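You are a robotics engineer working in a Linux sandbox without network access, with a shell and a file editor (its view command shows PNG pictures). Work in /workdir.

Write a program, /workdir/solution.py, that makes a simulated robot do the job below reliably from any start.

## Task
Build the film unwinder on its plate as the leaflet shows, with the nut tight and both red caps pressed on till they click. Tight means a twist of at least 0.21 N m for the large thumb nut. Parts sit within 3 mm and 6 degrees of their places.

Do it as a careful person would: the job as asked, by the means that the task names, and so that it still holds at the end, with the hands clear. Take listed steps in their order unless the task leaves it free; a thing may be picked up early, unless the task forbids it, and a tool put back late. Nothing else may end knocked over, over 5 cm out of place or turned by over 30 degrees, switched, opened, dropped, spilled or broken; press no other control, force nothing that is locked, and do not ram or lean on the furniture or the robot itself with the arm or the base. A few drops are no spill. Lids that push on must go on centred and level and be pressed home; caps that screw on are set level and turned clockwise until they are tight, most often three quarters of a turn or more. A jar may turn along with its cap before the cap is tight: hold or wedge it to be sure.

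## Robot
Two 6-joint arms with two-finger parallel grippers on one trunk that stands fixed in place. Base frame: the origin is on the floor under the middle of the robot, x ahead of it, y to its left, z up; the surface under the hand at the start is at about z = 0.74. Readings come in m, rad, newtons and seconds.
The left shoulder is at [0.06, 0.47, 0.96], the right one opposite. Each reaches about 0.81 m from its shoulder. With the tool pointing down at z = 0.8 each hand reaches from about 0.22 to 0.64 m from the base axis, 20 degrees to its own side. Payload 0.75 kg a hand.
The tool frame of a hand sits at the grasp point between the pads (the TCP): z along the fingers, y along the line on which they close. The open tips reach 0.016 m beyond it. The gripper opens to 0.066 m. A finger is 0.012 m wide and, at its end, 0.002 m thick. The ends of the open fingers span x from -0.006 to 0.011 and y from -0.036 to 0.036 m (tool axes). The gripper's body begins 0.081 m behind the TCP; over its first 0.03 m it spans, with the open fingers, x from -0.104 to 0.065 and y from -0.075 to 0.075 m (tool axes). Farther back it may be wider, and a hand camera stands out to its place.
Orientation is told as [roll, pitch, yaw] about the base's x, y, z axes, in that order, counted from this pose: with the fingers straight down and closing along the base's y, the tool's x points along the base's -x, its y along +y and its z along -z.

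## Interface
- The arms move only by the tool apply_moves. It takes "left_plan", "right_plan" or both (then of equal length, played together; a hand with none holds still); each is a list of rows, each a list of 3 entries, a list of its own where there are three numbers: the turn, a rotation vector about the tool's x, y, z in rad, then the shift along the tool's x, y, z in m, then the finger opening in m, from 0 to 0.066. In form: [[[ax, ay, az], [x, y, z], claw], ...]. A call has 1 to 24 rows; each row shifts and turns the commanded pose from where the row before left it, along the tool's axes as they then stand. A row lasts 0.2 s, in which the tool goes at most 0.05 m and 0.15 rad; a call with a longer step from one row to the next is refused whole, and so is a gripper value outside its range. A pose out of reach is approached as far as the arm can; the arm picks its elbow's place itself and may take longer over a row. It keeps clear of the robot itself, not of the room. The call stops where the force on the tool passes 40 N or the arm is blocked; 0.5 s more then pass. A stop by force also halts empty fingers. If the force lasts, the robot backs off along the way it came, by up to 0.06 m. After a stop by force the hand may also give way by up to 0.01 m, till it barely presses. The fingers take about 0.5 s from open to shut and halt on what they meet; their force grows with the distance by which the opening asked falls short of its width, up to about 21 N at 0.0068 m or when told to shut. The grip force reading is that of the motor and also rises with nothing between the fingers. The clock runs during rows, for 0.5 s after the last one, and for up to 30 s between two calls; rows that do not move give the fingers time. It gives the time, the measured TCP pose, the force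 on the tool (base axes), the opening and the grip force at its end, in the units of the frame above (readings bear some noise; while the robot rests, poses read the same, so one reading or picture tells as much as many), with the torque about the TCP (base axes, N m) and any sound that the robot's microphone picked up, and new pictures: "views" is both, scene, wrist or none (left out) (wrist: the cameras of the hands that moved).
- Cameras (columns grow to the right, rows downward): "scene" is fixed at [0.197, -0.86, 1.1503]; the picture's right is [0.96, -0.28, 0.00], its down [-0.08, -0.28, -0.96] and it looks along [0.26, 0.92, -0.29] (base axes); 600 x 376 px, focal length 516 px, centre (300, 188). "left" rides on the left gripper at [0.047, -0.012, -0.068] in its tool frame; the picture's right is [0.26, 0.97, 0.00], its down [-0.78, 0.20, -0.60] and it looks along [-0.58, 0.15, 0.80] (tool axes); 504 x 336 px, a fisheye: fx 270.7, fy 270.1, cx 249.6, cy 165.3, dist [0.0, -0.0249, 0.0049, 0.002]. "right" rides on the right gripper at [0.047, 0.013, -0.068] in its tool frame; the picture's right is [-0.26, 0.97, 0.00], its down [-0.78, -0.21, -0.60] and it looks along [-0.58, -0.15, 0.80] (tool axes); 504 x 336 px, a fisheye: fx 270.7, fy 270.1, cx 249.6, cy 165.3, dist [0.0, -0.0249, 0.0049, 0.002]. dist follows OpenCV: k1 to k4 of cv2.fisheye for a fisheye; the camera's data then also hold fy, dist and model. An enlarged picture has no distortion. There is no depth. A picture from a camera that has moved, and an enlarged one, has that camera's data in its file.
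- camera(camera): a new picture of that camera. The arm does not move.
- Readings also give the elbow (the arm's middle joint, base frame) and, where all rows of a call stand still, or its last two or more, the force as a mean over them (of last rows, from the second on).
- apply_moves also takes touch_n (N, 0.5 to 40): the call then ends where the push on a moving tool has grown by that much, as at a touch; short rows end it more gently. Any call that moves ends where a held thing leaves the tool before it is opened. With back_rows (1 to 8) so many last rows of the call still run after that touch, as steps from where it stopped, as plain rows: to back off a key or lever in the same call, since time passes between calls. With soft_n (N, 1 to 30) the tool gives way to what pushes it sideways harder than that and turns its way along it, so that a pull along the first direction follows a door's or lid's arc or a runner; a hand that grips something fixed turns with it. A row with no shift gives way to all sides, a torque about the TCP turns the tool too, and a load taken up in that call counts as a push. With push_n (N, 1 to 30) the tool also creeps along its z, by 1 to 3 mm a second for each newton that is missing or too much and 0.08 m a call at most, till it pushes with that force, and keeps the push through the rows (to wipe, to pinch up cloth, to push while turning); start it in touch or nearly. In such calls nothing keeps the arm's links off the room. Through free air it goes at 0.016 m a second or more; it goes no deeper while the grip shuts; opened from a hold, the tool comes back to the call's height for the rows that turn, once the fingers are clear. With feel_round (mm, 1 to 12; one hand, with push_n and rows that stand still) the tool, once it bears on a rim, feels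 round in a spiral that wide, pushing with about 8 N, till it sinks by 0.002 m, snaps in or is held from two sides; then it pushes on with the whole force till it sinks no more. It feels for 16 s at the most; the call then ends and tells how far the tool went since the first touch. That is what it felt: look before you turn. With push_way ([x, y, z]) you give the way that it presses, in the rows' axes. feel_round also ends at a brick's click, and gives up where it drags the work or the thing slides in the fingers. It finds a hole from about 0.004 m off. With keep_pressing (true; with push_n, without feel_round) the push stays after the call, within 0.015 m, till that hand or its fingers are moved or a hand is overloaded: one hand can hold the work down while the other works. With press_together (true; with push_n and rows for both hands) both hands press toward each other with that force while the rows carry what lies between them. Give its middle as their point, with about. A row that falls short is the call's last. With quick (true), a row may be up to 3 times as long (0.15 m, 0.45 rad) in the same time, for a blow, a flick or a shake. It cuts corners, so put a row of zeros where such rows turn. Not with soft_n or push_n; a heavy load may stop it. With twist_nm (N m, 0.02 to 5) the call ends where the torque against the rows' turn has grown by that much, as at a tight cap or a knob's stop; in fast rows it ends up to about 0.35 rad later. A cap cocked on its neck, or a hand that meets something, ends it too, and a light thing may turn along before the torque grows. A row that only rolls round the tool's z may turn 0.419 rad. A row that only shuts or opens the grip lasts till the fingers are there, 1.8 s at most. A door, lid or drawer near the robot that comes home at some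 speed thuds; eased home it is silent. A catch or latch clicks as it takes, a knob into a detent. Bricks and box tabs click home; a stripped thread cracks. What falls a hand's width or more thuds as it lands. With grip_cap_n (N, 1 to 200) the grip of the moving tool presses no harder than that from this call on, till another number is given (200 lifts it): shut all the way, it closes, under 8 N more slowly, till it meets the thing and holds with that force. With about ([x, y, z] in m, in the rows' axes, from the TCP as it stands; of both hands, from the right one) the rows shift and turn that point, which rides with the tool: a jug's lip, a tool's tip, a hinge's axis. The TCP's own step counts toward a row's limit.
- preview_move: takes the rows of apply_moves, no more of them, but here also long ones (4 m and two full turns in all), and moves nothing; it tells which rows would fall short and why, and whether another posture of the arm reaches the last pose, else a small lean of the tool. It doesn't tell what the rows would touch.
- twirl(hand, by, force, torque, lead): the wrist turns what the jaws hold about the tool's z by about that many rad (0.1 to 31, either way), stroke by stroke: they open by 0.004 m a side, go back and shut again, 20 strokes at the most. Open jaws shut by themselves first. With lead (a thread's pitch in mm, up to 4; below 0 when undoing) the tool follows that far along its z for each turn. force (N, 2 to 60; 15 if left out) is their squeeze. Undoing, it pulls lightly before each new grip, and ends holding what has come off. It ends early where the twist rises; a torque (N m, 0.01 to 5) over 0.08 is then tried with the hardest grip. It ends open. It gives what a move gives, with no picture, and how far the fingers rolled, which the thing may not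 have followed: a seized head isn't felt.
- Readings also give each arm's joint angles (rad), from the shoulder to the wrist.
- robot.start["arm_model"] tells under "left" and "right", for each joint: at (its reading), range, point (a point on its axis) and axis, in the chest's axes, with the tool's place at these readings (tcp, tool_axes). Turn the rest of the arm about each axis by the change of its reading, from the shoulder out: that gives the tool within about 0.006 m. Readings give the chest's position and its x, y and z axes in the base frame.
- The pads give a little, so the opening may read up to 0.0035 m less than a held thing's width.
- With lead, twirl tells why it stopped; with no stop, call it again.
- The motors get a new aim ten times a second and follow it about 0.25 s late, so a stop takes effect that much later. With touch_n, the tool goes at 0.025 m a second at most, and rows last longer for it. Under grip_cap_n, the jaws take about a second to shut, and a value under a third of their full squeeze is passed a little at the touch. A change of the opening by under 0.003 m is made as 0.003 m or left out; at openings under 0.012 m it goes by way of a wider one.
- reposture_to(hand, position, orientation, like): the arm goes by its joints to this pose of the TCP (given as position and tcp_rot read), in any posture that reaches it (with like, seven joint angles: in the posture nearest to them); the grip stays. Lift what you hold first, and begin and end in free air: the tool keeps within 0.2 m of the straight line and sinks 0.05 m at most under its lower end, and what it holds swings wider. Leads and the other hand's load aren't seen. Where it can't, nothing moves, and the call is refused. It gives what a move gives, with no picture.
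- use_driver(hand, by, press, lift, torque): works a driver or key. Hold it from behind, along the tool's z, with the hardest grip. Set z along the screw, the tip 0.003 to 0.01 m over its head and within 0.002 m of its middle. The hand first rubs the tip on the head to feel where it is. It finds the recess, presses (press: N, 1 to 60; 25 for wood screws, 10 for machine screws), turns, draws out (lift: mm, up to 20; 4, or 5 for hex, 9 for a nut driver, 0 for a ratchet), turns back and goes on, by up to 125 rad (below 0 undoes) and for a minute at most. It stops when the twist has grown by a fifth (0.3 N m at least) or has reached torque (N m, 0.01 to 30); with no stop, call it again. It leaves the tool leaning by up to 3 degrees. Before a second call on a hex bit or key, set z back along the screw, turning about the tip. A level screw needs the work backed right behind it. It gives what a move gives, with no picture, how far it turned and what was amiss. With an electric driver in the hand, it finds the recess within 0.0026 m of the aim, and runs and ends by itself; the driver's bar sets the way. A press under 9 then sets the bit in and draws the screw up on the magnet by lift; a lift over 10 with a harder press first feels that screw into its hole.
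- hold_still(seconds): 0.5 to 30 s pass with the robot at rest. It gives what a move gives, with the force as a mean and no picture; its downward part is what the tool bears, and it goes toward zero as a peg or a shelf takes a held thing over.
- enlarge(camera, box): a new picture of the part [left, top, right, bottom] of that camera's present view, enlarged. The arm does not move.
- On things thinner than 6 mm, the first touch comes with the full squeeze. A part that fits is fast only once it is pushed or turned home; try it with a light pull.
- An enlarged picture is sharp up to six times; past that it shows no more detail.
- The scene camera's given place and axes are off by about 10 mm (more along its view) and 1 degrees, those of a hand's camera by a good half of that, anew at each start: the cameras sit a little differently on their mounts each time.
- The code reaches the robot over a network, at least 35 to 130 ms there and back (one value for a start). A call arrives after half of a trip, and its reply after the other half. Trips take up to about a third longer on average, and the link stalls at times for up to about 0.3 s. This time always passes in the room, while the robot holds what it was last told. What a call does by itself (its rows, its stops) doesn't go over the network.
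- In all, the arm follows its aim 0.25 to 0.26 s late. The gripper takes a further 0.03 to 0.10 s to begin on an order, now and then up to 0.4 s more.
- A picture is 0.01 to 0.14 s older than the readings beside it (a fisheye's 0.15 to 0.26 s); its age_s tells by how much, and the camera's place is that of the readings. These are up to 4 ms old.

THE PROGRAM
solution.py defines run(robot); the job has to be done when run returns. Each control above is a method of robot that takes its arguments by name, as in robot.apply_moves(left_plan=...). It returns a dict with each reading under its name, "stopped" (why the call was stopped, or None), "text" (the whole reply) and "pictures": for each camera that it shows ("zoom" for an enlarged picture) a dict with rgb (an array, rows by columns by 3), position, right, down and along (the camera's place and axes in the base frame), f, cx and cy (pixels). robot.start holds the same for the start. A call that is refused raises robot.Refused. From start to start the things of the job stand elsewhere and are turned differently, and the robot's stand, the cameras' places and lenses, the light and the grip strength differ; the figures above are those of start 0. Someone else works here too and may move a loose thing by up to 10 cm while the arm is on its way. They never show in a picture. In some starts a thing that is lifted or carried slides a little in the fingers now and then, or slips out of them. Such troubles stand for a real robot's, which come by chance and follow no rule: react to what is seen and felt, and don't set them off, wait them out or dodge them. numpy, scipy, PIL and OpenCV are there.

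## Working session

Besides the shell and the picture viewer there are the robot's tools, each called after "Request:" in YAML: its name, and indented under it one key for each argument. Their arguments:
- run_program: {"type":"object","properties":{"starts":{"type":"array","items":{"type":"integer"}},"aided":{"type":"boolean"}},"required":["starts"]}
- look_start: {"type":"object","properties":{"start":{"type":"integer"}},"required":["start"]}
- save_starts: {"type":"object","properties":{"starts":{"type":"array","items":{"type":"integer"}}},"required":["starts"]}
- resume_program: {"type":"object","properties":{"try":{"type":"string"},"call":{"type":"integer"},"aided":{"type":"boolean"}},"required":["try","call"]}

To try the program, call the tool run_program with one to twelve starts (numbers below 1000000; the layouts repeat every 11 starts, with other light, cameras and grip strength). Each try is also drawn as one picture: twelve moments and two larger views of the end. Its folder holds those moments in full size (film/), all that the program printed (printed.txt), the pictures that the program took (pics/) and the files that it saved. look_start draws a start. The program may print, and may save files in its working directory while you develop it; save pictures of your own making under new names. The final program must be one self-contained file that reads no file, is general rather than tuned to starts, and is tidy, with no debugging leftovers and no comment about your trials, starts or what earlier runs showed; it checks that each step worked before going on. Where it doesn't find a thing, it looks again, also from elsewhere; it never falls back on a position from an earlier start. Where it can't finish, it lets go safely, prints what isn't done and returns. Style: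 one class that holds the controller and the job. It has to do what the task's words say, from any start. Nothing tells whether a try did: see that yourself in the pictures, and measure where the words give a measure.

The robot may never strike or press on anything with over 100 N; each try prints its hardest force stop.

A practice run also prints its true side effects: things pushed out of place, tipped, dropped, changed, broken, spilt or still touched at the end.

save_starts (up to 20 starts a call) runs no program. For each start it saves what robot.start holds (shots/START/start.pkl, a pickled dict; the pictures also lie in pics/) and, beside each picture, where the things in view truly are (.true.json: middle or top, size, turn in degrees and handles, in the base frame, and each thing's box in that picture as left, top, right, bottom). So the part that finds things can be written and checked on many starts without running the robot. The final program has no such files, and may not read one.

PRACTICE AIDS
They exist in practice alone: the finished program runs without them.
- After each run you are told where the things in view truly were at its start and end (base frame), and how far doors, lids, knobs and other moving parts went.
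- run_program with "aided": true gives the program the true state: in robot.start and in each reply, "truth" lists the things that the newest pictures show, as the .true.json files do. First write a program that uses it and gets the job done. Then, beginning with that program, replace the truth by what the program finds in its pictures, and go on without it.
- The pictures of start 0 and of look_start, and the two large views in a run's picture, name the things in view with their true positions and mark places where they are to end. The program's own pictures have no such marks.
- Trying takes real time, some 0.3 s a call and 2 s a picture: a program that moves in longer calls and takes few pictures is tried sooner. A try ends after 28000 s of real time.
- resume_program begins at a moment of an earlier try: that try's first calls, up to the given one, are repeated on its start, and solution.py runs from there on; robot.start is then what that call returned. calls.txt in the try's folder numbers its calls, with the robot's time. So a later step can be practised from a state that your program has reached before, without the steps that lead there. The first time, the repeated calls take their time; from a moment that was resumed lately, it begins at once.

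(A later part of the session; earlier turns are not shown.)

Request:
run_program:
  starts: [96001,96002,96003,96004,96005,96006,96007,96008,96009,96010,96011]

```text
start 96001: the program ran to its end; ended at 537 s after 520 calls; force stops 0; side effects: none; picture: runs/052_start96001/film.png
truly, at the start (base frame, m): brake washer middle [0.214, -0.134, 0.744], turned -169.0 degrees; roll hub middle [0.311, -0.288, 0.756], turned -145.0 degrees; guard film roll middle [0.315, 0.017, 0.755], turned -127.0 degrees; clamp disc middle [0.318, -0.136, 0.747], turned -34.0 degrees; black guide roller middle [0.594, -0.138, 0.762], turned 55.0 degrees; white guide roller middle [0.431, -0.008, 0.762], turned -2.0 degrees; large thumb nut middle [0.601, -0.224, 0.747], turned -117.0 degrees; red end cap middle [0.556, -0.323, 0.747], turned -91.0 degrees; red end cap middle [0.595, -0.346, 0.747], turned 45.0 degrees; red tape gun middle [0.409, -0.471, 0.769], turned 10.0 degrees; yellow lead middle [0.326, 0.129, 0.743]; yellow plug middle [0.451, 0.107, 0.746], turned 90.0 degrees; blue lead middle [0.326, 0.217, 0.743]; yellow plug middle [0.451, 0.151, 0.746], turned 90.0 degrees; blue plug middle [0.451, 0.195, 0.746], turned 90.0 degrees; brown carton left top flap middle [0.43, -0.635, 0.748], turned to 0.0 degrees (shut 90.0, open 0.0)
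truly, at the end (base frame, m): brake washer middle [0.481, -0.12, 0.752], turned -74.0 degrees; roll hub middle [0.48, -0.12, 0.772], turned -135.0 degrees; guard film roll middle [0.479, -0.121, 0.774], turned -156.0 degrees; clamp disc middle [0.481, -0.12, 0.796], turned -37.0 degrees; black guide roller middle [0.594, -0.138, 0.762], turned 55.0 degrees; white guide roller middle [0.431, -0.008, 0.762], turned -2.0 degrees; large thumb nut middle [0.584, -0.207, 0.755], turned -142.0 degrees; red end cap middle [0.556, -0.323, 0.747], turned -91.0 degrees; red end cap middle [0.595, -0.346, 0.747], turned 45.0 degrees; red lead middle [0.326, 0.305, 0.743]; blue lead middle [0.326, 0.217, 0.743]; red tape gun middle [0.409, -0.471, 0.769], turned 10.0 degrees; white plug middle [0.451, 0.371, 0.746], turned 90.0 degrees; red plug middle [0.451, 0.327, 0.746], turned 90.0 degrees; red plug middle [0.451, 0.283, 0.746], turned 90.0 degrees; blue plug middle [0.451, 0.239, 0.746], turned 90.0 degrees
truly, parts that move: brown carton left top flap turns from 90 (shut) to 0 (open) degrees: 0 at the start, 0 to 0 on the way, 0 at the end
Mishap: the right arm stopped: stopped in row 4 (right hand): the held thing left the tool; the commanded pose is now the measured one.
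Mishap: the thumb nut is not where it was seen.
Mishap: the thumb nut is not where it was seen.
Mishap: the thumb nut is not where it was seen.
Mishap: the thumb nut is not where it was seen.
Mishap: the thumb nut is not where it was seen.
Mishap: the thumb nut is not where it was seen.
Mishap: the thumb nut is not where it was seen.
Giving up: the thumb nut is not where it was seen. Not fitted: thumb nut, white roller, black roller, red cap, red cap.

start 96002: the program ran to its end; ended at 797 s after 717 calls; force stops 0; side effects: none; picture: runs/052_start96002/film.png
truly, at the start (base frame, m): brake washer middle [0.537, 0.033, 0.744], turned -77.0 degrees; roll hub middle [0.281, -0.255, 0.756], turned 80.0 degrees; guard film roll middle [0.323, 0.079, 0.755], turned -94.0 degrees; clamp disc middle [0.278, -0.118, 0.747], turned -156.0 degrees; black guide roller middle [0.321, -0.008, 0.762], turned 78.0 degrees; white guide roller middle [0.484, -0.299, 0.762], turned 29.0 degrees; large thumb nut middle [0.583, -0.062, 0.747], turned -56.0 degrees; red end cap middle [0.394, -0.083, 0.747], turned 139.0 degrees; red end cap middle [0.409, -0.269, 0.747], turned -51.0 degrees; red tape gun middle [0.409, -0.421, 0.769], turned 10.0 degrees; yellow lead middle [0.326, 0.179, 0.743]; yellow plug middle [0.451, 0.157, 0.746], turned 90.0 degrees; blue lead middle [0.326, 0.267, 0.743]; yellow plug middle [0.451, 0.201, 0.746], turned 90.0 degrees; blue plug middle [0.451, 0.245, 0.746], turned 90.0 degrees; blue plug middle [0.451, 0.289, 0.746], turned 90.0 degrees
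truly, at the end (base frame, m): brake washer middle [0.48, -0.07, 0.752], turned -96.0 degrees; roll hub middle [0.48, -0.07, 0.772], turned -173.0 degrees; guard film roll middle [0.48, -0.071, 0.774], turned -118.0 degrees; clamp disc middle [0.479, -0.07, 0.796], turned 179.0 degrees; black guide roller middle [0.447, -0.167, 0.77], turned 52.0 degrees; white guide roller middle [0.513, -0.167, 0.77], turned 89.0 degrees; large thumb nut middle [0.48, -0.07, 0.81], turned -59.0 degrees; red end cap middle [0.447, -0.167, 0.801], turned 149.0 degrees; red end cap middle [0.513, -0.167, 0.801], turned -35.0 degrees; red lead middle [0.326, 0.355, 0.743]; blue lead middle [0.326, 0.267, 0.743]; red tape gun middle [0.409, -0.421, 0.769], turned 10.0 degrees; red plug middle [0.451, 0.333, 0.746], turned 90.0 degrees; yellow lead middle [0.326, 0.179, 0.743]; red plug middle [0.451, 0.377, 0.746], turned 90.0 degrees; blue plug middle [0.451, 0.289, 0.746], turned 90.0 degrees
truly, parts that move: brown carton left bottom flap turns from 90 (shut) to 0 (open) degrees: 0 at the start, 0 to 0 on the way, 0 at the end; brown carton left wall turns from 90 (shut) to 0 (open) degrees: 2 at the start, 2 to 2 on the way, 2 at the end; brown carton left top flap turns from 90 (shut) to 0 (open) degrees: 0 at the start, 0 to 0 on the way, 0 at the end
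Mishap: the roll hub is not where it was seen.
The film unwinder is built.

start 96003: the program ran to its end; ended at 834 s after 745 calls; force stops 0; side effects: none; picture: runs/052_start96003/film.png
truly, at the start (base frame, m): brake washer middle [0.445, -0.154, 0.744], turned -165.0 degrees; roll hub middle [0.335, -0.287, 0.756], turned 96.0 degrees; guard film roll middle [0.314, 0.02, 0.755], turned -119.0 degrees; clamp disc middle [0.333, -0.137, 0.747], turned 108.0 degrees; black guide roller middle [0.562, 0.002, 0.762], turned 99.0 degrees; white guide roller middle [0.442, -0.335, 0.762], turned 60.0 degrees; large thumb nut middle [0.649, -0.236, 0.747], turned 131.0 degrees; red end cap middle [0.434, -0.232, 0.747], turned -77.0 degrees; red end cap middle [0.62, -0.18, 0.747], turned 100.0 degrees; yellow lead middle [0.376, 0.129, 0.743]; blue lead middle [0.376, 0.217, 0.743]; red tape gun middle [0.459, -0.471, 0.769], turned 10.0 degrees; yellow plug middle [0.501, 0.107, 0.746], turned 90.0 degrees; yellow plug middle [0.501, 0.151, 0.746], turned 90.0 degrees; blue plug middle [0.501, 0.195, 0.746], turned 90.0 degrees; red lead middle [0.376, 0.305, 0.743]
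truly, at the end (base frame, m): roll hub middle [0.53, -0.119, 0.772], turned 99.0 degrees; guard film roll middle [0.529, -0.119, 0.774], turned -173.0 degrees; clamp disc middle [0.531, -0.12, 0.796], turned 91.0 degrees; black guide roller middle [0.498, -0.217, 0.77], turned 21.0 degrees; white guide roller middle [0.563, -0.217, 0.77], turned 69.0 degrees; large thumb nut middle [0.53, -0.12, 0.81], turned 157.0 degrees; red end cap middle [0.563, -0.217, 0.801], turned -86.0 degrees; red end cap middle [0.497, -0.217, 0.801], turned 99.0 degrees; red lead middle [0.376, 0.305, 0.743]; blue lead middle [0.376, 0.217, 0.743]; red tape gun middle [0.459, -0.471, 0.769], turned 10.0 degrees; red plug middle [0.501, 0.327, 0.746], turned 90.0 degrees; white plug middle [0.501, 0.371, 0.746], turned 90.0 degrees; red plug middle [0.501, 0.283, 0.746], turned 90.0 degrees; yellow lead middle [0.376, 0.129, 0.743]; blue plug middle [0.501, 0.239, 0.746], turned 90.0 degrees
truly, parts that move: brown carton left bottom flap turns from 90 (shut) to 0 (open) degrees: 0 at the start, 0 to 0 on the way, 0 at the end; brown carton left wall turns from 90 (shut) to 0 (open) degrees: 2 at the start, 2 to 2 on the way, 2 at the end; brown carton front bottom flap turns from 90 (shut) to 0 (open) degrees: 0 at the start, 0 to 0 on the way, 0 at the end; brown carton left top flap turns from 90 (shut) to 0 (open) degrees: 0 at the start, 0 to 0 on the way, 0 at the end
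Mishap: the film roll is not where it was seen.
Mishap: the thumb nut is not held.
The film unwinder is built.

start 96004: the program ran to its end; ended at 867 s after 726 calls; force stops 0; side effects: none; picture: runs/052_start96004/film.png
truly, at the start (base frame, m): brake washer middle [0.555, 0.226, 0.744], turned 171.0 degrees; roll hub middle [0.322, -0.11, 0.756], turned 178.0 degrees; guard film roll middle [0.339, 0.222, 0.755], turned -103.0 degrees; clamp disc middle [0.365, 0.028, 0.747], turned -82.0 degrees; black guide roller middle [0.464, 0.167, 0.762], turned -61.0 degrees; white guide roller middle [0.563, -0.122, 0.762], turned 123.0 degrees; large thumb nut middle [0.624, 0.106, 0.747], turned -106.0 degrees; red end cap middle [0.404, -0.065, 0.747], turned -33.0 degrees; red end cap middle [0.479, -0.116, 0.747], turned -99.0 degrees; yellow lead middle [0.376, 0.329, 0.743]; blue lead middle [0.376, 0.417, 0.743]; yellow plug middle [0.501, 0.351, 0.746], turned 90.0 degrees; yellow plug middle [0.501, 0.307, 0.746], turned 90.0 degrees; blue plug middle [0.501, 0.395, 0.746], turned 90.0 degrees; blue plug middle [0.501, 0.439, 0.746], turned 90.0 degrees; red tape gun middle [0.459, -0.271, 0.769], turned 10.0 degrees
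truly, at the end (base frame, m): brake washer middle [0.53, 0.08, 0.752], turned 150.0 degrees; roll hub middle [0.53, 0.079, 0.772], turned -157.0 degrees; guard film roll middle [0.531, 0.078, 0.774], turned -57.0 degrees; clamp disc middle [0.53, 0.08, 0.796], turned -73.0 degrees; black guide roller middle [0.497, -0.017, 0.77], turned -130.0 degrees; white guide roller middle [0.563, -0.016, 0.77], turned -178.0 degrees; large thumb nut middle [0.53, 0.08, 0.81], turned -139.0 degrees; red end cap middle [0.563, -0.017, 0.801], turned 18.0 degrees; red end cap middle [0.497, -0.017, 0.801], turned -48.0 degrees; brown carton left bottom flap middle [0.33, -0.435, 0.748], turned to 0.0 degrees (shut 90.0, open 0.0); yellow lead middle [0.376, 0.329, 0.743]; brown carton front bottom flap middle [0.326, -0.465, 0.742], turned to 0.0 degrees (shut 90.0, open 0.0); blue lead middle [0.376, 0.417, 0.743]; brown carton left wall middle [0.405, -0.435, 0.748], turned to 2.0 degrees (shut 90.0, open 0.0); red lead middle [0.376, 0.505, 0.743]; red tape gun middle [0.459, -0.271, 0.769], turned 10.0 degrees
truly, parts that move: brown carton left bottom flap turns from 90 (shut) to 0 (open) degrees: 0 at the start, 0 to 0 on the way, 0 at the end; brown carton left wall turns from 90 (shut) to 0 (open) degrees: 2 at the start, 2 to 2 on the way, 2 at the end; brown carton front bottom flap turns from 90 (shut) to 0 (open) degrees: 0 at the start, 0 to 0 on the way, 0 at the end; brown carton left top flap turns from 90 (shut) to 0 (open) degrees: 0 at the start, 0 to 0 on the way, 0 at the end; brown carton back bottom flap turns from 90 (shut) to 0 (open) degrees: 0 at the start, 0 to 0 on the way, 0 at the end
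The film unwinder is built.

start 96005: the program ran to its end; ended at 886 s after 725 calls; force stops 0; side effects: none; picture: runs/052_start96005/film.png
truly, at the start (base frame, m): brake washer middle [0.44, -0.259, 0.744], turned -57.0 degrees; roll hub middle [0.333, -0.249, 0.756], turned 10.0 degrees; guard film roll middle [0.315, 0.035, 0.755], turned -89.0 degrees; clamp disc middle [0.279, -0.119, 0.747], turned -4.0 degrees; black guide roller middle [0.578, -0.254, 0.762], turned -31.0 degrees; white guide roller middle [0.52, 0.03, 0.762], turned -19.0 degrees; large thumb nut middle [0.614, -0.179, 0.747], turned 96.0 degrees; red end cap middle [0.603, 0.061, 0.747], turned -168.0 degrees; red end cap middle [0.597, -0.089, 0.747], turned 30.0 degrees; yellow lead middle [0.326, 0.179, 0.743]; yellow plug middle [0.451, 0.157, 0.746], turned 90.0 degrees; yellow plug middle [0.451, 0.201, 0.746], turned 90.0 degrees; red tape gun middle [0.409, -0.421, 0.769], turned 10.0 degrees; blue plug middle [0.451, 0.245, 0.746], turned 90.0 degrees; blue lead middle [0.326, 0.267, 0.743]; blue plug middle [0.451, 0.289, 0.746], turned 90.0 degrees
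truly, at the end (base frame, m): brake washer middle [0.48, -0.069, 0.752], turned -49.0 degrees; roll hub middle [0.48, -0.07, 0.772], turned 19.0 degrees; guard film roll middle [0.481, -0.069, 0.774], turned -97.0 degrees; clamp disc middle [0.48, -0.069, 0.796], turned -22.0 degrees; black guide roller middle [0.447, -0.166, 0.77], turned -22.0 degrees; white guide roller middle [0.513, -0.166, 0.77], turned -79.0 degrees; large thumb nut middle [0.48, -0.07, 0.81], turned 116.0 degrees; red end cap middle [0.513, -0.167, 0.801], turned -168.0 degrees; red end cap middle [0.447, -0.167, 0.801], turned 81.0 degrees; red lead middle [0.326, 0.355, 0.743]; blue lead middle [0.326, 0.267, 0.743]; red tape gun middle [0.409, -0.421, 0.769], turned 10.0 degrees; yellow lead middle [0.326, 0.179, 0.743]; red plug middle [0.451, 0.333, 0.746], turned 90.0 degrees; red plug middle [0.451, 0.377, 0.746], turned 90.0 degrees; blue plug middle [0.451, 0.289, 0.746], turned 90.0 degrees
truly, parts that move: brown carton left wall turns from 90 (shut) to 0 (open) degrees: 2 at the start, 2 to 2 on the way, 2 at the end; brown carton left bottom flap turns from 90 (shut) to 0 (open) degrees: 0 at the start, 0 to 0 on the way, 0 at the end
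Mishap: the left arm stopped: out of reach.
Mishap: the left arm stopped: out of reach.
Mishap: the left arm stopped: out of reach.
Mishap: the left arm stopped: out of reach.
The film unwinder is built.

start 96006: the program ran to its end; ended at 1002 s after 849 calls; force stops 0; side effects: none; picture: runs/052_start96006/film.png
truly, at the start (base frame, m): brake washer middle [0.424, 0.032, 0.744], turned -34.0 degrees; roll hub middle [0.324, -0.214, 0.756], turned -90.0 degrees; guard film roll middle [0.327, 0.106, 0.755], turned -91.0 degrees; clamp disc middle [0.361, -0.072, 0.747], turned 7.0 degrees; black guide roller middle [0.485, 0.09, 0.762], turned 97.0 degrees; white guide roller middle [0.473, -0.221, 0.762], turned 107.0 degrees; large thumb nut middle [0.52, 0.16, 0.747], turned 76.0 degrees; red end cap middle [0.437, 0.128, 0.747], turned 168.0 degrees; red end cap middle [0.554, -0.215, 0.747], turned 167.0 degrees; yellow lead middle [0.376, 0.229, 0.743]; blue lead middle [0.376, 0.317, 0.743]; yellow plug middle [0.501, 0.207, 0.746], turned 90.0 degrees; yellow plug middle [0.501, 0.251, 0.746], turned 90.0 degrees; blue plug middle [0.501, 0.295, 0.746], turned 90.0 degrees; blue plug middle [0.501, 0.339, 0.746], turned 90.0 degrees; red lead middle [0.376, 0.405, 0.743]
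truly, at the end (base frame, m): brake washer middle [0.53, -0.019, 0.752], turned -42.0 degrees; roll hub middle [0.53, -0.02, 0.772], turned -8.0 degrees; guard film roll middle [0.531, -0.019, 0.774], turned -109.0 degrees; clamp disc middle [0.531, -0.019, 0.796], turned -63.0 degrees; black guide roller middle [0.498, -0.117, 0.77], turned 22.0 degrees; white guide roller middle [0.564, -0.116, 0.77], turned 141.0 degrees; large thumb nut middle [0.53, -0.02, 0.81], turned -6.0 degrees; red end cap middle [0.563, -0.117, 0.801], turned -169.0 degrees; red end cap middle [0.497, -0.117, 0.801], turned 174.0 degrees; blue lead middle [0.376, 0.317, 0.743]; red lead middle [0.376, 0.405, 0.743]; yellow lead middle [0.376, 0.229, 0.743]; brown carton left bottom flap middle [0.33, -0.535, 0.748], turned to 0.0 degrees (shut 90.0, open 0.0); red tape gun middle [0.459, -0.371, 0.769], turned 10.0 degrees; brown carton front bottom flap middle [0.326, -0.565, 0.742], turned to 0.0 degrees (shut 90.0, open 0.0); brown carton left wall middle [0.405, -0.535, 0.748], turned to 2.0 degrees (shut 90.0, open 0.0)
truly, parts that move: brown carton left bottom flap turns from 90 (shut) to 0 (open) degrees: 0 at the start, 0 to 0 on the way, 0 at the end; brown carton front bottom flap turns from 90 (shut) to 0 (open) degrees: 0 at the start, 0 to 0 on the way, 0 at the end; brown carton left wall turns from 90 (shut) to 0 (open) degrees: 2 at the start, 2 to 2 on the way, 2 at the end; brown carton left top flap turns from 90 (shut) to 0 (open) degrees: 0 at the start, 0 to 0 on the way, 0 at the end
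The film unwinder is built.

start 96007: the program ran to its end; ended at 840 s after 738 calls; force stops 0; side effects: none; picture: runs/052_start96007/film.png
truly, at the start (base frame, m): brake washer middle [0.648, -0.139, 0.744], turned 5.0 degrees; roll hub middle [0.372, -0.259, 0.756], turned -97.0 degrees; guard film roll middle [0.306, 0.059, 0.755], turned 111.0 degrees; clamp disc middle [0.41, -0.114, 0.747], turned -60.0 degrees; black guide roller middle [0.505, -0.245, 0.762], turned -79.0 degrees; white guide roller middle [0.272, -0.209, 0.762], turned -142.0 degrees; large thumb nut middle [0.469, 0.017, 0.747], turned -141.0 degrees; red end cap middle [0.421, 0.08, 0.747], turned 132.0 degrees; red end cap middle [0.319, -0.09, 0.747], turned -132.0 degrees; yellow lead middle [0.376, 0.179, 0.743]; red tape gun middle [0.459, -0.421, 0.769], turned 10.0 degrees; blue lead middle [0.376, 0.267, 0.743]; yellow plug middle [0.501, 0.157, 0.746], turned 90.0 degrees; yellow plug middle [0.501, 0.201, 0.746], turned 90.0 degrees; blue plug middle [0.501, 0.245, 0.746], turned 90.0 degrees; red lead middle [0.376, 0.355, 0.743]
truly, at the end (base frame, m): roll hub middle [0.53, -0.07, 0.772], turned 140.0 degrees; guard film roll middle [0.529, -0.07, 0.774], turned 78.0 degrees; clamp disc middle [0.53, -0.07, 0.796], turned -60.0 degrees; black guide roller middle [0.497, -0.167, 0.77], turned -70.0 degrees; white guide roller middle [0.564, -0.167, 0.77], turned -160.0 degrees; large thumb nut middle [0.53, -0.07, 0.81], turned -141.0 degrees; red end cap middle [0.563, -0.167, 0.801], turned 107.0 degrees; red end cap middle [0.497, -0.167, 0.801], turned -151.0 degrees; red lead middle [0.376, 0.355, 0.743]; blue lead middle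 [0.376, 0.267, 0.743]; red tape gun middle [0.459, -0.421, 0.769], turned 10.0 degrees; yellow lead middle [0.376, 0.179, 0.743]; red plug middle [0.501, 0.333, 0.746], turned 90.0 degrees; brown carton left bottom flap middle [0.33, -0.585, 0.748], turned to 0.0 degrees (shut 90.0, open 0.0); blue plug middle [0.501, 0.289, 0.746], turned 90.0 degrees; blue plug middle [0.501, 0.245, 0.746], turned 90.0 degrees
truly, parts that move: brown carton left bottom flap turns from 90 (shut) to 0 (open) degrees: 0 at the start, 0 to 0 on the way, 0 at the end; brown carton left wall turns from 90 (shut) to 0 (open) degrees: 2 at the start, 2 to 2 on the way, 2 at the end; brown carton left top flap turns from 90 (shut) to 0 (open) degrees: 0 at the start, 0 to 0 on the way, 0 at the end; brown carton front bottom flap turns from 90 (shut) to 0 (open) degrees: 0 at the start, 0 to 0 on the way, 0 at the end
Mishap: the roll hub is not where it was seen.
The film unwinder is built.

start 96008: the program ran to its end; ended at 755 s after 683 calls; force stops 0; side effects: none; picture: runs/052_start96008/film.png
truly, at the start (base frame, m): brake washer middle [0.625, -0.157, 0.744], turned 161.0 degrees; roll hub middle [0.28, -0.224, 0.756], turned -105.0 degrees; guard film roll middle [0.322, 0.089, 0.755], turned -88.0 degrees; clamp disc middle [0.248, -0.064, 0.747], turned -46.0 degrees; black guide roller middle [0.474, -0.236, 0.762], turned -136.0 degrees; white guide roller middle [0.625, -0.223, 0.762], turned -103.0 degrees; large thumb nut middle [0.367, -0.096, 0.747], turned 87.0 degrees; red end cap middle [0.524, -0.284, 0.747], turned -118.0 degrees; red end cap middle [0.606, -0.048, 0.747], turned -147.0 degrees; yellow lead middle [0.326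, 0.179, 0.743]; yellow plug middle [0.451, 0.157, 0.746], turned 90.0 degrees; yellow plug middle [0.451, 0.201, 0.746], turned 90.0 degrees; blue lead middle [0.326, 0.267, 0.743]; blue plug middle [0.451, 0.245, 0.746], turned 90.0 degrees; blue plug middle [0.451, 0.289, 0.746], turned 90.0 degrees; red plug middle [0.451, 0.333, 0.746], turned 90.0 degrees
truly, at the end (base frame, m): roll hub middle [0.48, -0.069, 0.772], turned -113.0 degrees; guard film roll middle [0.481, -0.069, 0.774], turned -95.0 degrees; clamp disc middle [0.48, -0.069, 0.796], turned -63.0 degrees; black guide roller middle [0.447, -0.167, 0.77], turned -127.0 degrees; white guide roller middle [0.513, -0.167, 0.77], turned -99.0 degrees; large thumb nut middle [0.48, -0.07, 0.81], turned 79.0 degrees; red end cap middle [0.447, -0.167, 0.801], turned -101.0 degrees; red end cap middle [0.513, -0.167, 0.801], turned -113.0 degrees; red lead middle [0.326, 0.355, 0.743]; blue lead middle [0.326, 0.267, 0.743]; red tape gun middle [0.409, -0.421, 0.769], turned 10.0 degrees; red plug middle [0.451, 0.377, 0.746], turned 90.0 degrees; red plug middle [0.451, 0.333, 0.746], turned 90.0 degrees; yellow lead middle [0.326, 0.179, 0.743]; white plug middle [0.451, 0.421, 0.746], turned 90.0 degrees; blue plug middle [0.451, 0.289, 0.746], turned 90.0 degrees
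truly, parts that move: brown carton left bottom flap turns from 90 (shut) to 0 (open) degrees: 0 at the start, 0 to 0 on the way, 0 at the end; brown carton left wall turns from 90 (shut) to 0 (open) degrees: 2 at the start, 2 to 2 on the way, 2 at the end; brown carton left top flap turns from 90 (shut) to 0 (open) degrees: 0 at the start, 0 to 0 on the way, 0 at the end
The film unwinder is built.

start 96009: the program ran to its end; ended at 771 s after 690 calls; force stops 0; side effects: none; picture: runs/052_start96009/film.png
truly, at the start (base frame, m): brake washer middle [0.605, 0.219, 0.744], turned 96.0 degrees; roll hub middle [0.314, -0.094, 0.756], turned -85.0 degrees; guard film roll middle [0.386, 0.209, 0.755], turned 17.0 degrees; clamp disc middle [0.326, 0.041, 0.747], turned 85.0 degrees; black guide roller middle [0.515, -0.081, 0.762], turned -125.0 degrees; white guide roller middle [0.587, -0.133, 0.762], turned 42.0 degrees; large thumb nut middle [0.412, 0.061, 0.747], turned -45.0 degrees; red end cap middle [0.63, 0.088, 0.747], turned -104.0 degrees; red end cap middle [0.442, -0.051, 0.747], turned -60.0 degrees; yellow lead middle [0.376, 0.329, 0.743]; yellow plug middle [0.501, 0.307, 0.746], turned 90.0 degrees; red tape gun middle [0.459, -0.271, 0.769], turned 10.0 degrees; yellow plug middle [0.501, 0.351, 0.746], turned 90.0 degrees; blue lead middle [0.376, 0.417, 0.743]; blue plug middle [0.501, 0.395, 0.746], turned 90.0 degrees; blue plug middle [0.501, 0.439, 0.746], turned 90.0 degrees
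truly, at the end (base frame, m): brake washer middle [0.53, 0.08, 0.752], turned 36.0 degrees; roll hub middle [0.53, 0.081, 0.772], turned -59.0 degrees; guard film roll middle [0.53, 0.081, 0.774], turned -18.0 degrees; clamp disc middle [0.531, 0.08, 0.796], turned 99.0 degrees; black guide roller middle [0.498, -0.017, 0.77], turned -124.0 degrees; white guide roller middle [0.563, -0.016, 0.77], turned 102.0 degrees; large thumb nut middle [0.53, 0.08, 0.81], turned -48.0 degrees; red end cap middle [0.497, -0.017, 0.801], turned -37.0 degrees; red end cap middle [0.563, -0.017, 0.801], turned -5.0 degrees; brown carton left bottom flap middle [0.33, -0.435, 0.748], turned to 0.0 degrees (shut 90.0, open 0.0); yellow lead middle [0.376, 0.329, 0.743]; brown carton front bottom flap middle [0.326, -0.465, 0.742], turned to 0.0 degrees (shut 90.0, open 0.0); blue lead middle [0.376, 0.417, 0.743]; brown carton left wall middle [0.405, -0.435, 0.748], turned to 2.0 degrees (shut 90.0, open 0.0); red lead middle [0.376, 0.505, 0.743]; red tape gun middle [0.459, -0.271, 0.769], turned 10.0 degrees
truly, parts that move: brown carton left bottom flap turns from 90 (shut) to 0 (open) degrees: 0 at the start, 0 to 0 on the way, 0 at the end; brown carton left wall turns from 90 (shut) to 0 (open) degrees: 2 at the start, 2 to 2 on the way, 2 at the end; brown carton front bottom flap turns from 90 (shut) to 0 (open) degrees: 0 at the start, 0 to 0 on the way, 0 at the end; brown carton left top flap turns from 90 (shut) to 0 (open) degrees: 0 at the start, 0 to 0 on the way, 0 at the end; brown carton back bottom flap turns from 90 (shut) to 0 (open) degrees: 0 at the start, 0 to 0 on the way, 0 at the end
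The film unwinder is built.

start 96010: the program ran to its end; ended at 710 s after 642 calls; force stops 0; side effects: none; picture: runs/052_start96010/film.png
truly, at the start (base frame, m): brake washer middle [0.302, -0.053, 0.744], turned 84.0 degrees; roll hub middle [0.318, -0.261, 0.756], turned -88.0 degrees; guard film roll middle [0.334, 0.071, 0.755], turned -61.0 degrees; clamp disc middle [0.507, 0.069, 0.747], turned -151.0 degrees; black guide roller middle [0.344, -0.154, 0.762], turned -97.0 degrees; white guide roller middle [0.369, -0.097, 0.762], turned -70.0 degrees; large thumb nut middle [0.514, -0.272, 0.747], turned 14.0 degrees; red end cap middle [0.616, -0.184, 0.747], turned 154.0 degrees; red end cap middle [0.587, -0.117, 0.747], turned 85.0 degrees; yellow lead middle [0.326, 0.179, 0.743]; yellow plug middle [0.451, 0.157, 0.746], turned 90.0 degrees; yellow plug middle [0.451, 0.201, 0.746], turned 90.0 degrees; blue plug middle [0.451, 0.245, 0.746], turned 90.0 degrees; blue lead middle [0.326, 0.267, 0.743]; blue plug middle [0.451, 0.289, 0.746], turned 90.0 degrees; red plug middle [0.451, 0.333, 0.746], turned 90.0 degrees
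truly, at the end (base frame, m): brake washer middle [0.48, -0.07, 0.752], turned 66.0 degrees; roll hub middle [0.48, -0.071, 0.772], turned -79.0 degrees; guard film roll middle [0.48, -0.071, 0.774], turned -88.0 degrees; clamp disc middle [0.48, -0.071, 0.796], turned 148.0 degrees; black guide roller middle [0.447, -0.167, 0.77], turned -105.0 degrees; white guide roller middle [0.513, -0.167, 0.77], turned -87.0 degrees; large thumb nut middle [0.48, -0.07, 0.81], turned 23.0 degrees; red end cap middle [0.447, -0.167, 0.801], turned -172.0 degrees; red end cap middle [0.513, -0.167, 0.801], turned 84.0 degrees; red lead middle [0.326, 0.355, 0.743]; blue lead middle [0.326, 0.267, 0.743]; red tape gun middle [0.409, -0.421, 0.769], turned 10.0 degrees; yellow lead middle [0.326, 0.179, 0.743]; red plug middle [0.451, 0.333, 0.746], turned 90.0 degrees; red plug middle [0.451, 0.377, 0.746], turned 90.0 degrees; blue plug middle [0.451, 0.289, 0.746], turned 90.0 degrees
truly, parts that move: brown carton left bottom flap turns from 90 (shut) to 0 (open) degrees: 0 at the start, 0 to 0 on the way, 0 at the end; brown carton left wall turns from 90 (shut) to 0 (open) degrees: 2 at the start, 2 to 2 on the way, 2 at the end
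The film unwinder is built.

start 96011: the program ran to its end; ended at 913 s after 756 calls; force stops 0; side effects: none; picture: runs/052_start96011/film.png
truly, at the start (base frame, m): brake washer middle [0.608, -0.058, 0.744], turned 115.0 degrees; roll hub middle [0.324, -0.2, 0.756], turned -88.0 degrees; guard film roll middle [0.321, 0.085, 0.755], turned -180.0 degrees; clamp disc middle [0.291, -0.048, 0.747], turned 150.0 degrees; black guide roller middle [0.466, -0.212, 0.762], turned -1.0 degrees; white guide roller middle [0.605, -0.289, 0.762], turned 0.0 degrees; large thumb nut middle [0.592, -0.167, 0.747], turned -163.0 degrees; red end cap middle [0.551, 0.15, 0.747], turned 108.0 degrees; red end cap middle [0.507, 0.142, 0.747], turned 76.0 degrees; red tape gun middle [0.409, -0.371, 0.769], turned 10.0 degrees; yellow lead middle [0.326, 0.229, 0.743]; yellow plug middle [0.451, 0.207, 0.746], turned 90.0 degrees; blue lead middle [0.326, 0.317, 0.743]; yellow plug middle [0.451, 0.251, 0.746], turned 90.0 degrees; blue plug middle [0.451, 0.295, 0.746], turned 90.0 degrees
truly, at the end (base frame, m): roll hub middle [0.48, -0.02, 0.772], turned -155.0 degrees; guard film roll middle [0.48, -0.02, 0.774], turned 171.0 degrees; clamp disc middle [0.48, -0.019, 0.796], turned 132.0 degrees; black guide roller middle [0.447, -0.117, 0.77], turned 7.0 degrees; white guide roller middle [0.513, -0.117, 0.77], turned 18.0 degrees; large thumb nut middle [0.48, -0.02, 0.81], turned -156.0 degrees; red end cap middle [0.447, -0.117, 0.801], turned 21.0 degrees; red end cap middle [0.513, -0.117, 0.801], turned -10.0 degrees; blue lead middle [0.326, 0.317, 0.743]; red lead middle [0.326, 0.405, 0.743]; red tape gun middle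 [0.409, -0.371, 0.769], turned 10.0 degrees; yellow lead middle [0.326, 0.229, 0.743]; brown carton left bottom flap middle [0.28, -0.535, 0.748], turned to 0.0 degrees (shut 90.0, open 0.0); red plug middle [0.451, 0.383, 0.746], turned 90.0 degrees; blue plug middle [0.451, 0.295, 0.746], turned 90.0 degrees; brown carton left wall middle [0.355, -0.535, 0.748], turned to 2.0 degrees (shut 90.0, open 0.0)
truly, parts that move: brown carton left bottom flap turns from 90 (shut) to 0 (open) degrees: 0 at the start, 0 to 0 on the way, 0 at the end; brown carton left wall turns from 90 (shut) to 0 (open) degrees: 2 at the start, 2 to 2 on the way, 2 at the end; brown carton front bottom flap turns from 90 (shut) to 0 (open) degrees: 0 at the start, 0 to 0 on the way, 0 at the end; brown carton left top flap turns from 90 (shut) to 0 (open) degrees: 0 at the start, 0 to 0 on the way, 0 at the end
The film unwinder is built.
```

```bash
cd /workdir; cmp solution.py bak/final_044.py && echo same; ls runs | tail -20; wc -l src/*.py solution.py
```

```text
same
045_start95011
045_start95012
046_start95006
047_start95006
048_start95004
049_start95011
049_start95012
050_start95011
051_start95012
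052_start96001
052_start96002
052_start96003
052_start96004
052_start96005
052_start96006
052_start96007
052_start96008
052_start96009
052_start96010
052_start96011
   111 src/a_head.py
   104 src/b_geom.py
   250 src/c_edges.py
    98 src/d_maps.py
   137 src/e_plan.py
   315 src/f_ctrl.py
   164 src/g_job.py
   246 src/h_hand.py
   202 src/i_fast.py
  1627 solution.py
  3254 total
```

```bash
cd /workdir; ls runs/052_start96001 runs/052_start96001/pics | head -100; cat runs/052_start96001/printed.txt
```

```text
runs/052_start96001:
calls.txt
film
film.png
pics
printed.txt
solution.py

runs/052_start96001/pics:
000_left.json
000_left.png
000_right.json
000_right.png
000_scene.json
000_scene.png
003_zoom.json
003_zoom.png
006_zoom.json
006_zoom.png
010_zoom.json
010_zoom.png
013_zoom.json
013_zoom.png
018_zoom.json
018_zoom.png
021_zoom.json
021_zoom.png
025_zoom.json
025_zoom.png
028_zoom.json
028_zoom.png
032_zoom.json
032_zoom.png
035_zoom.json
035_zoom.png
042_zoom.json
042_zoom.png
045_zoom.json
045_zoom.png
049_zoom.json
049_zoom.png
052_zoom.json
052_zoom.png
056_zoom.json
056_zoom.png
063_zoom.json
063_zoom.png
067_zoom.json
067_zoom.png
083_zoom.json
083_zoom.png
085_zoom.json
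085_zoom.png
122_zoom.json
122_zoom.png
127_zoom.json
127_zoom.png
131_zoom.json
131_zoom.png
148_zoom.json
148_zoom.png
150_zoom.json
150_zoom.png
182_zoom.json
182_zoom.png
187_zoom.json
187_zoom.png
191_zoom.json
191_zoom.png
206_zoom.json
206_zoom.png
209_zoom.json
209_zoom.png
244_zoom.json
244_zoom.png
249_zoom.json
249_zoom.png
253_zoom.json
253_zoom.png
268_zoom.json
268_zoom.png
270_zoom.json
270_zoom.png
299_zoom.json
299_zoom.png
303_zoom.json
303_zoom.png
307_zoom.json
307_zoom.png
326_zoom.json
326_zoom.png
329_zoom.json
329_zoom.png
332_zoom.json
332_zoom.png
334_zoom.json
334_zoom.png
337_zoom.json
337_zoom.png
339_zoom.json
Mishap: the right arm stopped: stopped in row 4 (right hand): the held thing left the tool; the commanded pose is now the measured one.
Mishap: the thumb nut is not where it was seen.
Mishap: the thumb nut is not where it was seen.
Mishap: the thumb nut is not where it was seen.
Mishap: the thumb nut is not where it was seen.
Mishap: the thumb nut is not where it was seen.
Mishap: the thumb nut is not where it was seen.
Mishap: the thumb nut is not where it was seen.
Giving up: the thumb nut is not where it was seen. Not fitted: thumb nut, white roller, black roller, red cap, red cap.
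```

View /workdir/runs/052_start96001/film.png

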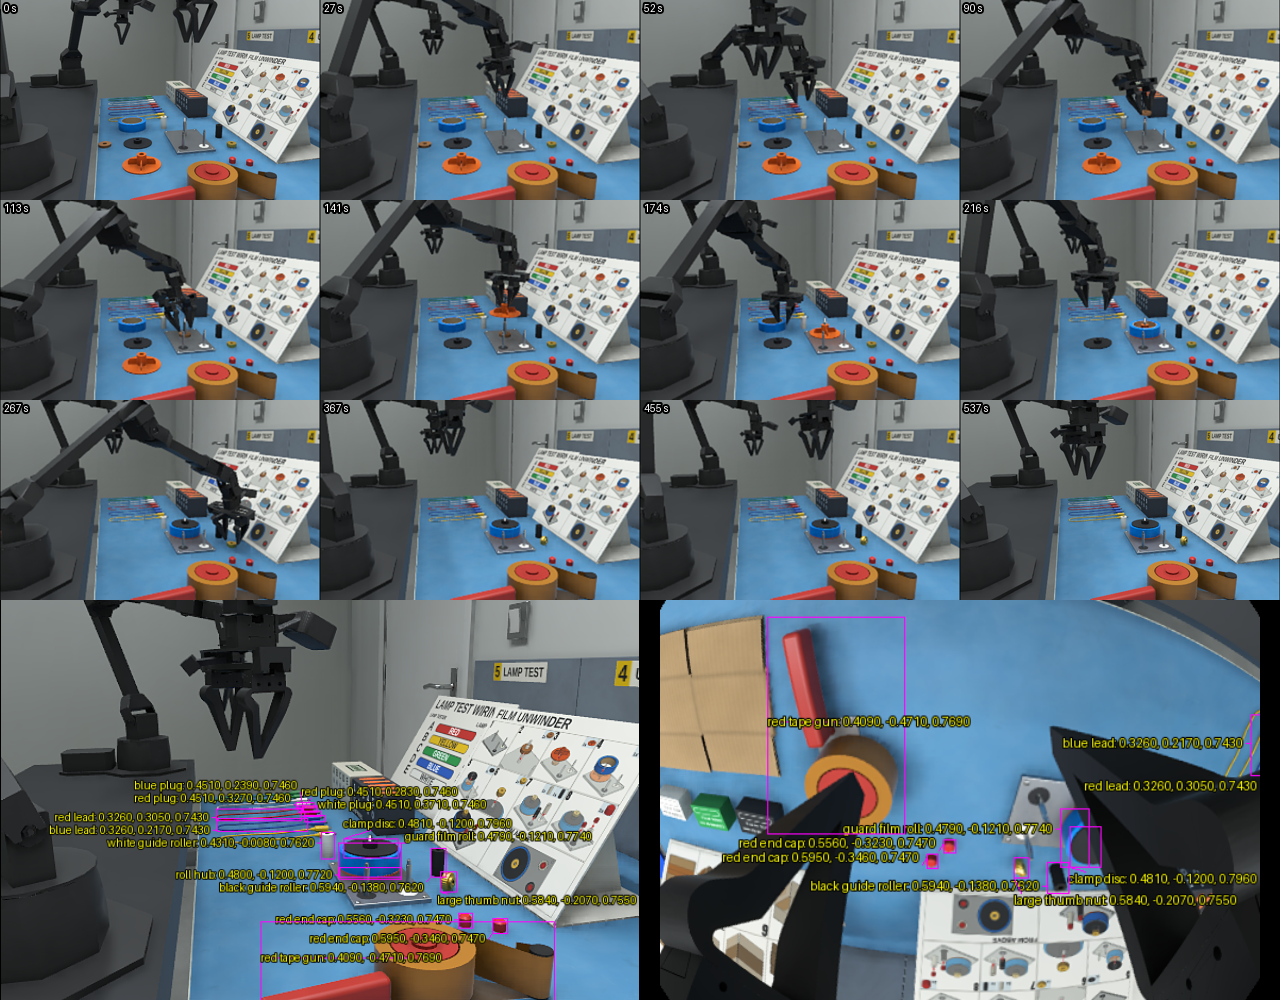

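```bash
cd /workdir; ls runs/052_start96001/pics/*zoom.png | tail -32 | tr '\n' ' '; echo; sed -n 295,345p runs/052_start96001/calls.txt | cut -c1-220
```

```text
runs/052_start96001/pics/469_zoom.png runs/052_start96001/pics/473_zoom.png runs/052_start96001/pics/475_zoom.png runs/052_start96001/pics/478_zoom.png runs/052_start96001/pics/480_zoom.png runs/052_start96001/pics/483_zoom.png runs/052_start96001/pics/486_zoom.png runs/052_start96001/pics/489_zoom.png runs/052_start96001/pics/492_zoom.png runs/052_start96001/pics/497_zoom.png runs/052_start96001/pics/501_zoom.png runs/052_start96001/pics/503_zoom.png runs/052_start96001/pics/506_zoom.png runs/052_start96001/pics/508_zoom.png runs/052_start96001/pics/511_zoom.png runs/052_start96001/pics/513_zoom.png runs/052_start96001/pics/516_zoom.png runs/052_start96001/pics/519_zoom.png runs/052_start96001/pics/523_zoom.png runs/052_start96001/pics/526_zoom.png runs/052_start96001/pics/530_zoom.png runs/052_start96001/pics/534_zoom.png runs/052_start96001/pics/536_zoom.png runs/052_start96001/pics/539_zoom.png runs/052_start96001/pics/541_zoom.png runs/052_start96001/pics/545_zoom.png runs/052_start96001/pics/547_zoom.png runs/052_start96001/pics/550_zoom.png runs/052_start96001/pics/553_zoom.png runs/052_start96001/pics/556_zoom.png runs/052_start96001/pics/559_zoom.png runs/052_start96001/pics/563_zoom.png 
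295 283.7 s apply_moves
296 284.8 s hold_still
297 284.8 s enlarge
298 286.0 s hold_still
299 286.0 s enlarge
300 289.1 s apply_moves
301 290.1 s hold_still
302 290.2 s enlarge
303 291.3 s hold_still
304 291.4 s enlarge
305 292.3 s apply_moves
306 293.7 s apply_moves
307 294.7 s hold_still
308 294.8 s enlarge
309 296.2 s apply_moves
310 297.3 s hold_still
311 297.3 s enlarge
312 299.1 s apply_moves
313 300.2 s hold_still
314 300.3 s enlarge
315 301.6 s apply_moves
316 302.7 s hold_still
317 302.8 s enlarge
318 307.2 s apply_moves
319 309.2 s apply_moves
320 310.3 s hold_still
321 310.3 s enlarge
322 311.6 s apply_moves
323 314.2 s apply_moves
324 315.3 s hold_still
325 315.3 s enlarge
326 316.5 s hold_still
327 316.5 s enlarge
328 318.6 s apply_moves
329 319.6 s hold_still
330 319.7 s enlarge
331 320.8 s hold_still
332 320.9 s enlarge
333 323.9 s apply_moves
334 325.0 s hold_still
335 325.1 s enlarge
336 326.2 s hold_still
337 326.2 s enlarge
338 328.3 s apply_moves
339 329.3 s hold_still
340 329.4 s enlarge
341 330.8 s apply_moves
342 331.9 s hold_still
343 331.9 s enlarge
344 334.3 s apply_moves
345 335.4 s hold_still
```

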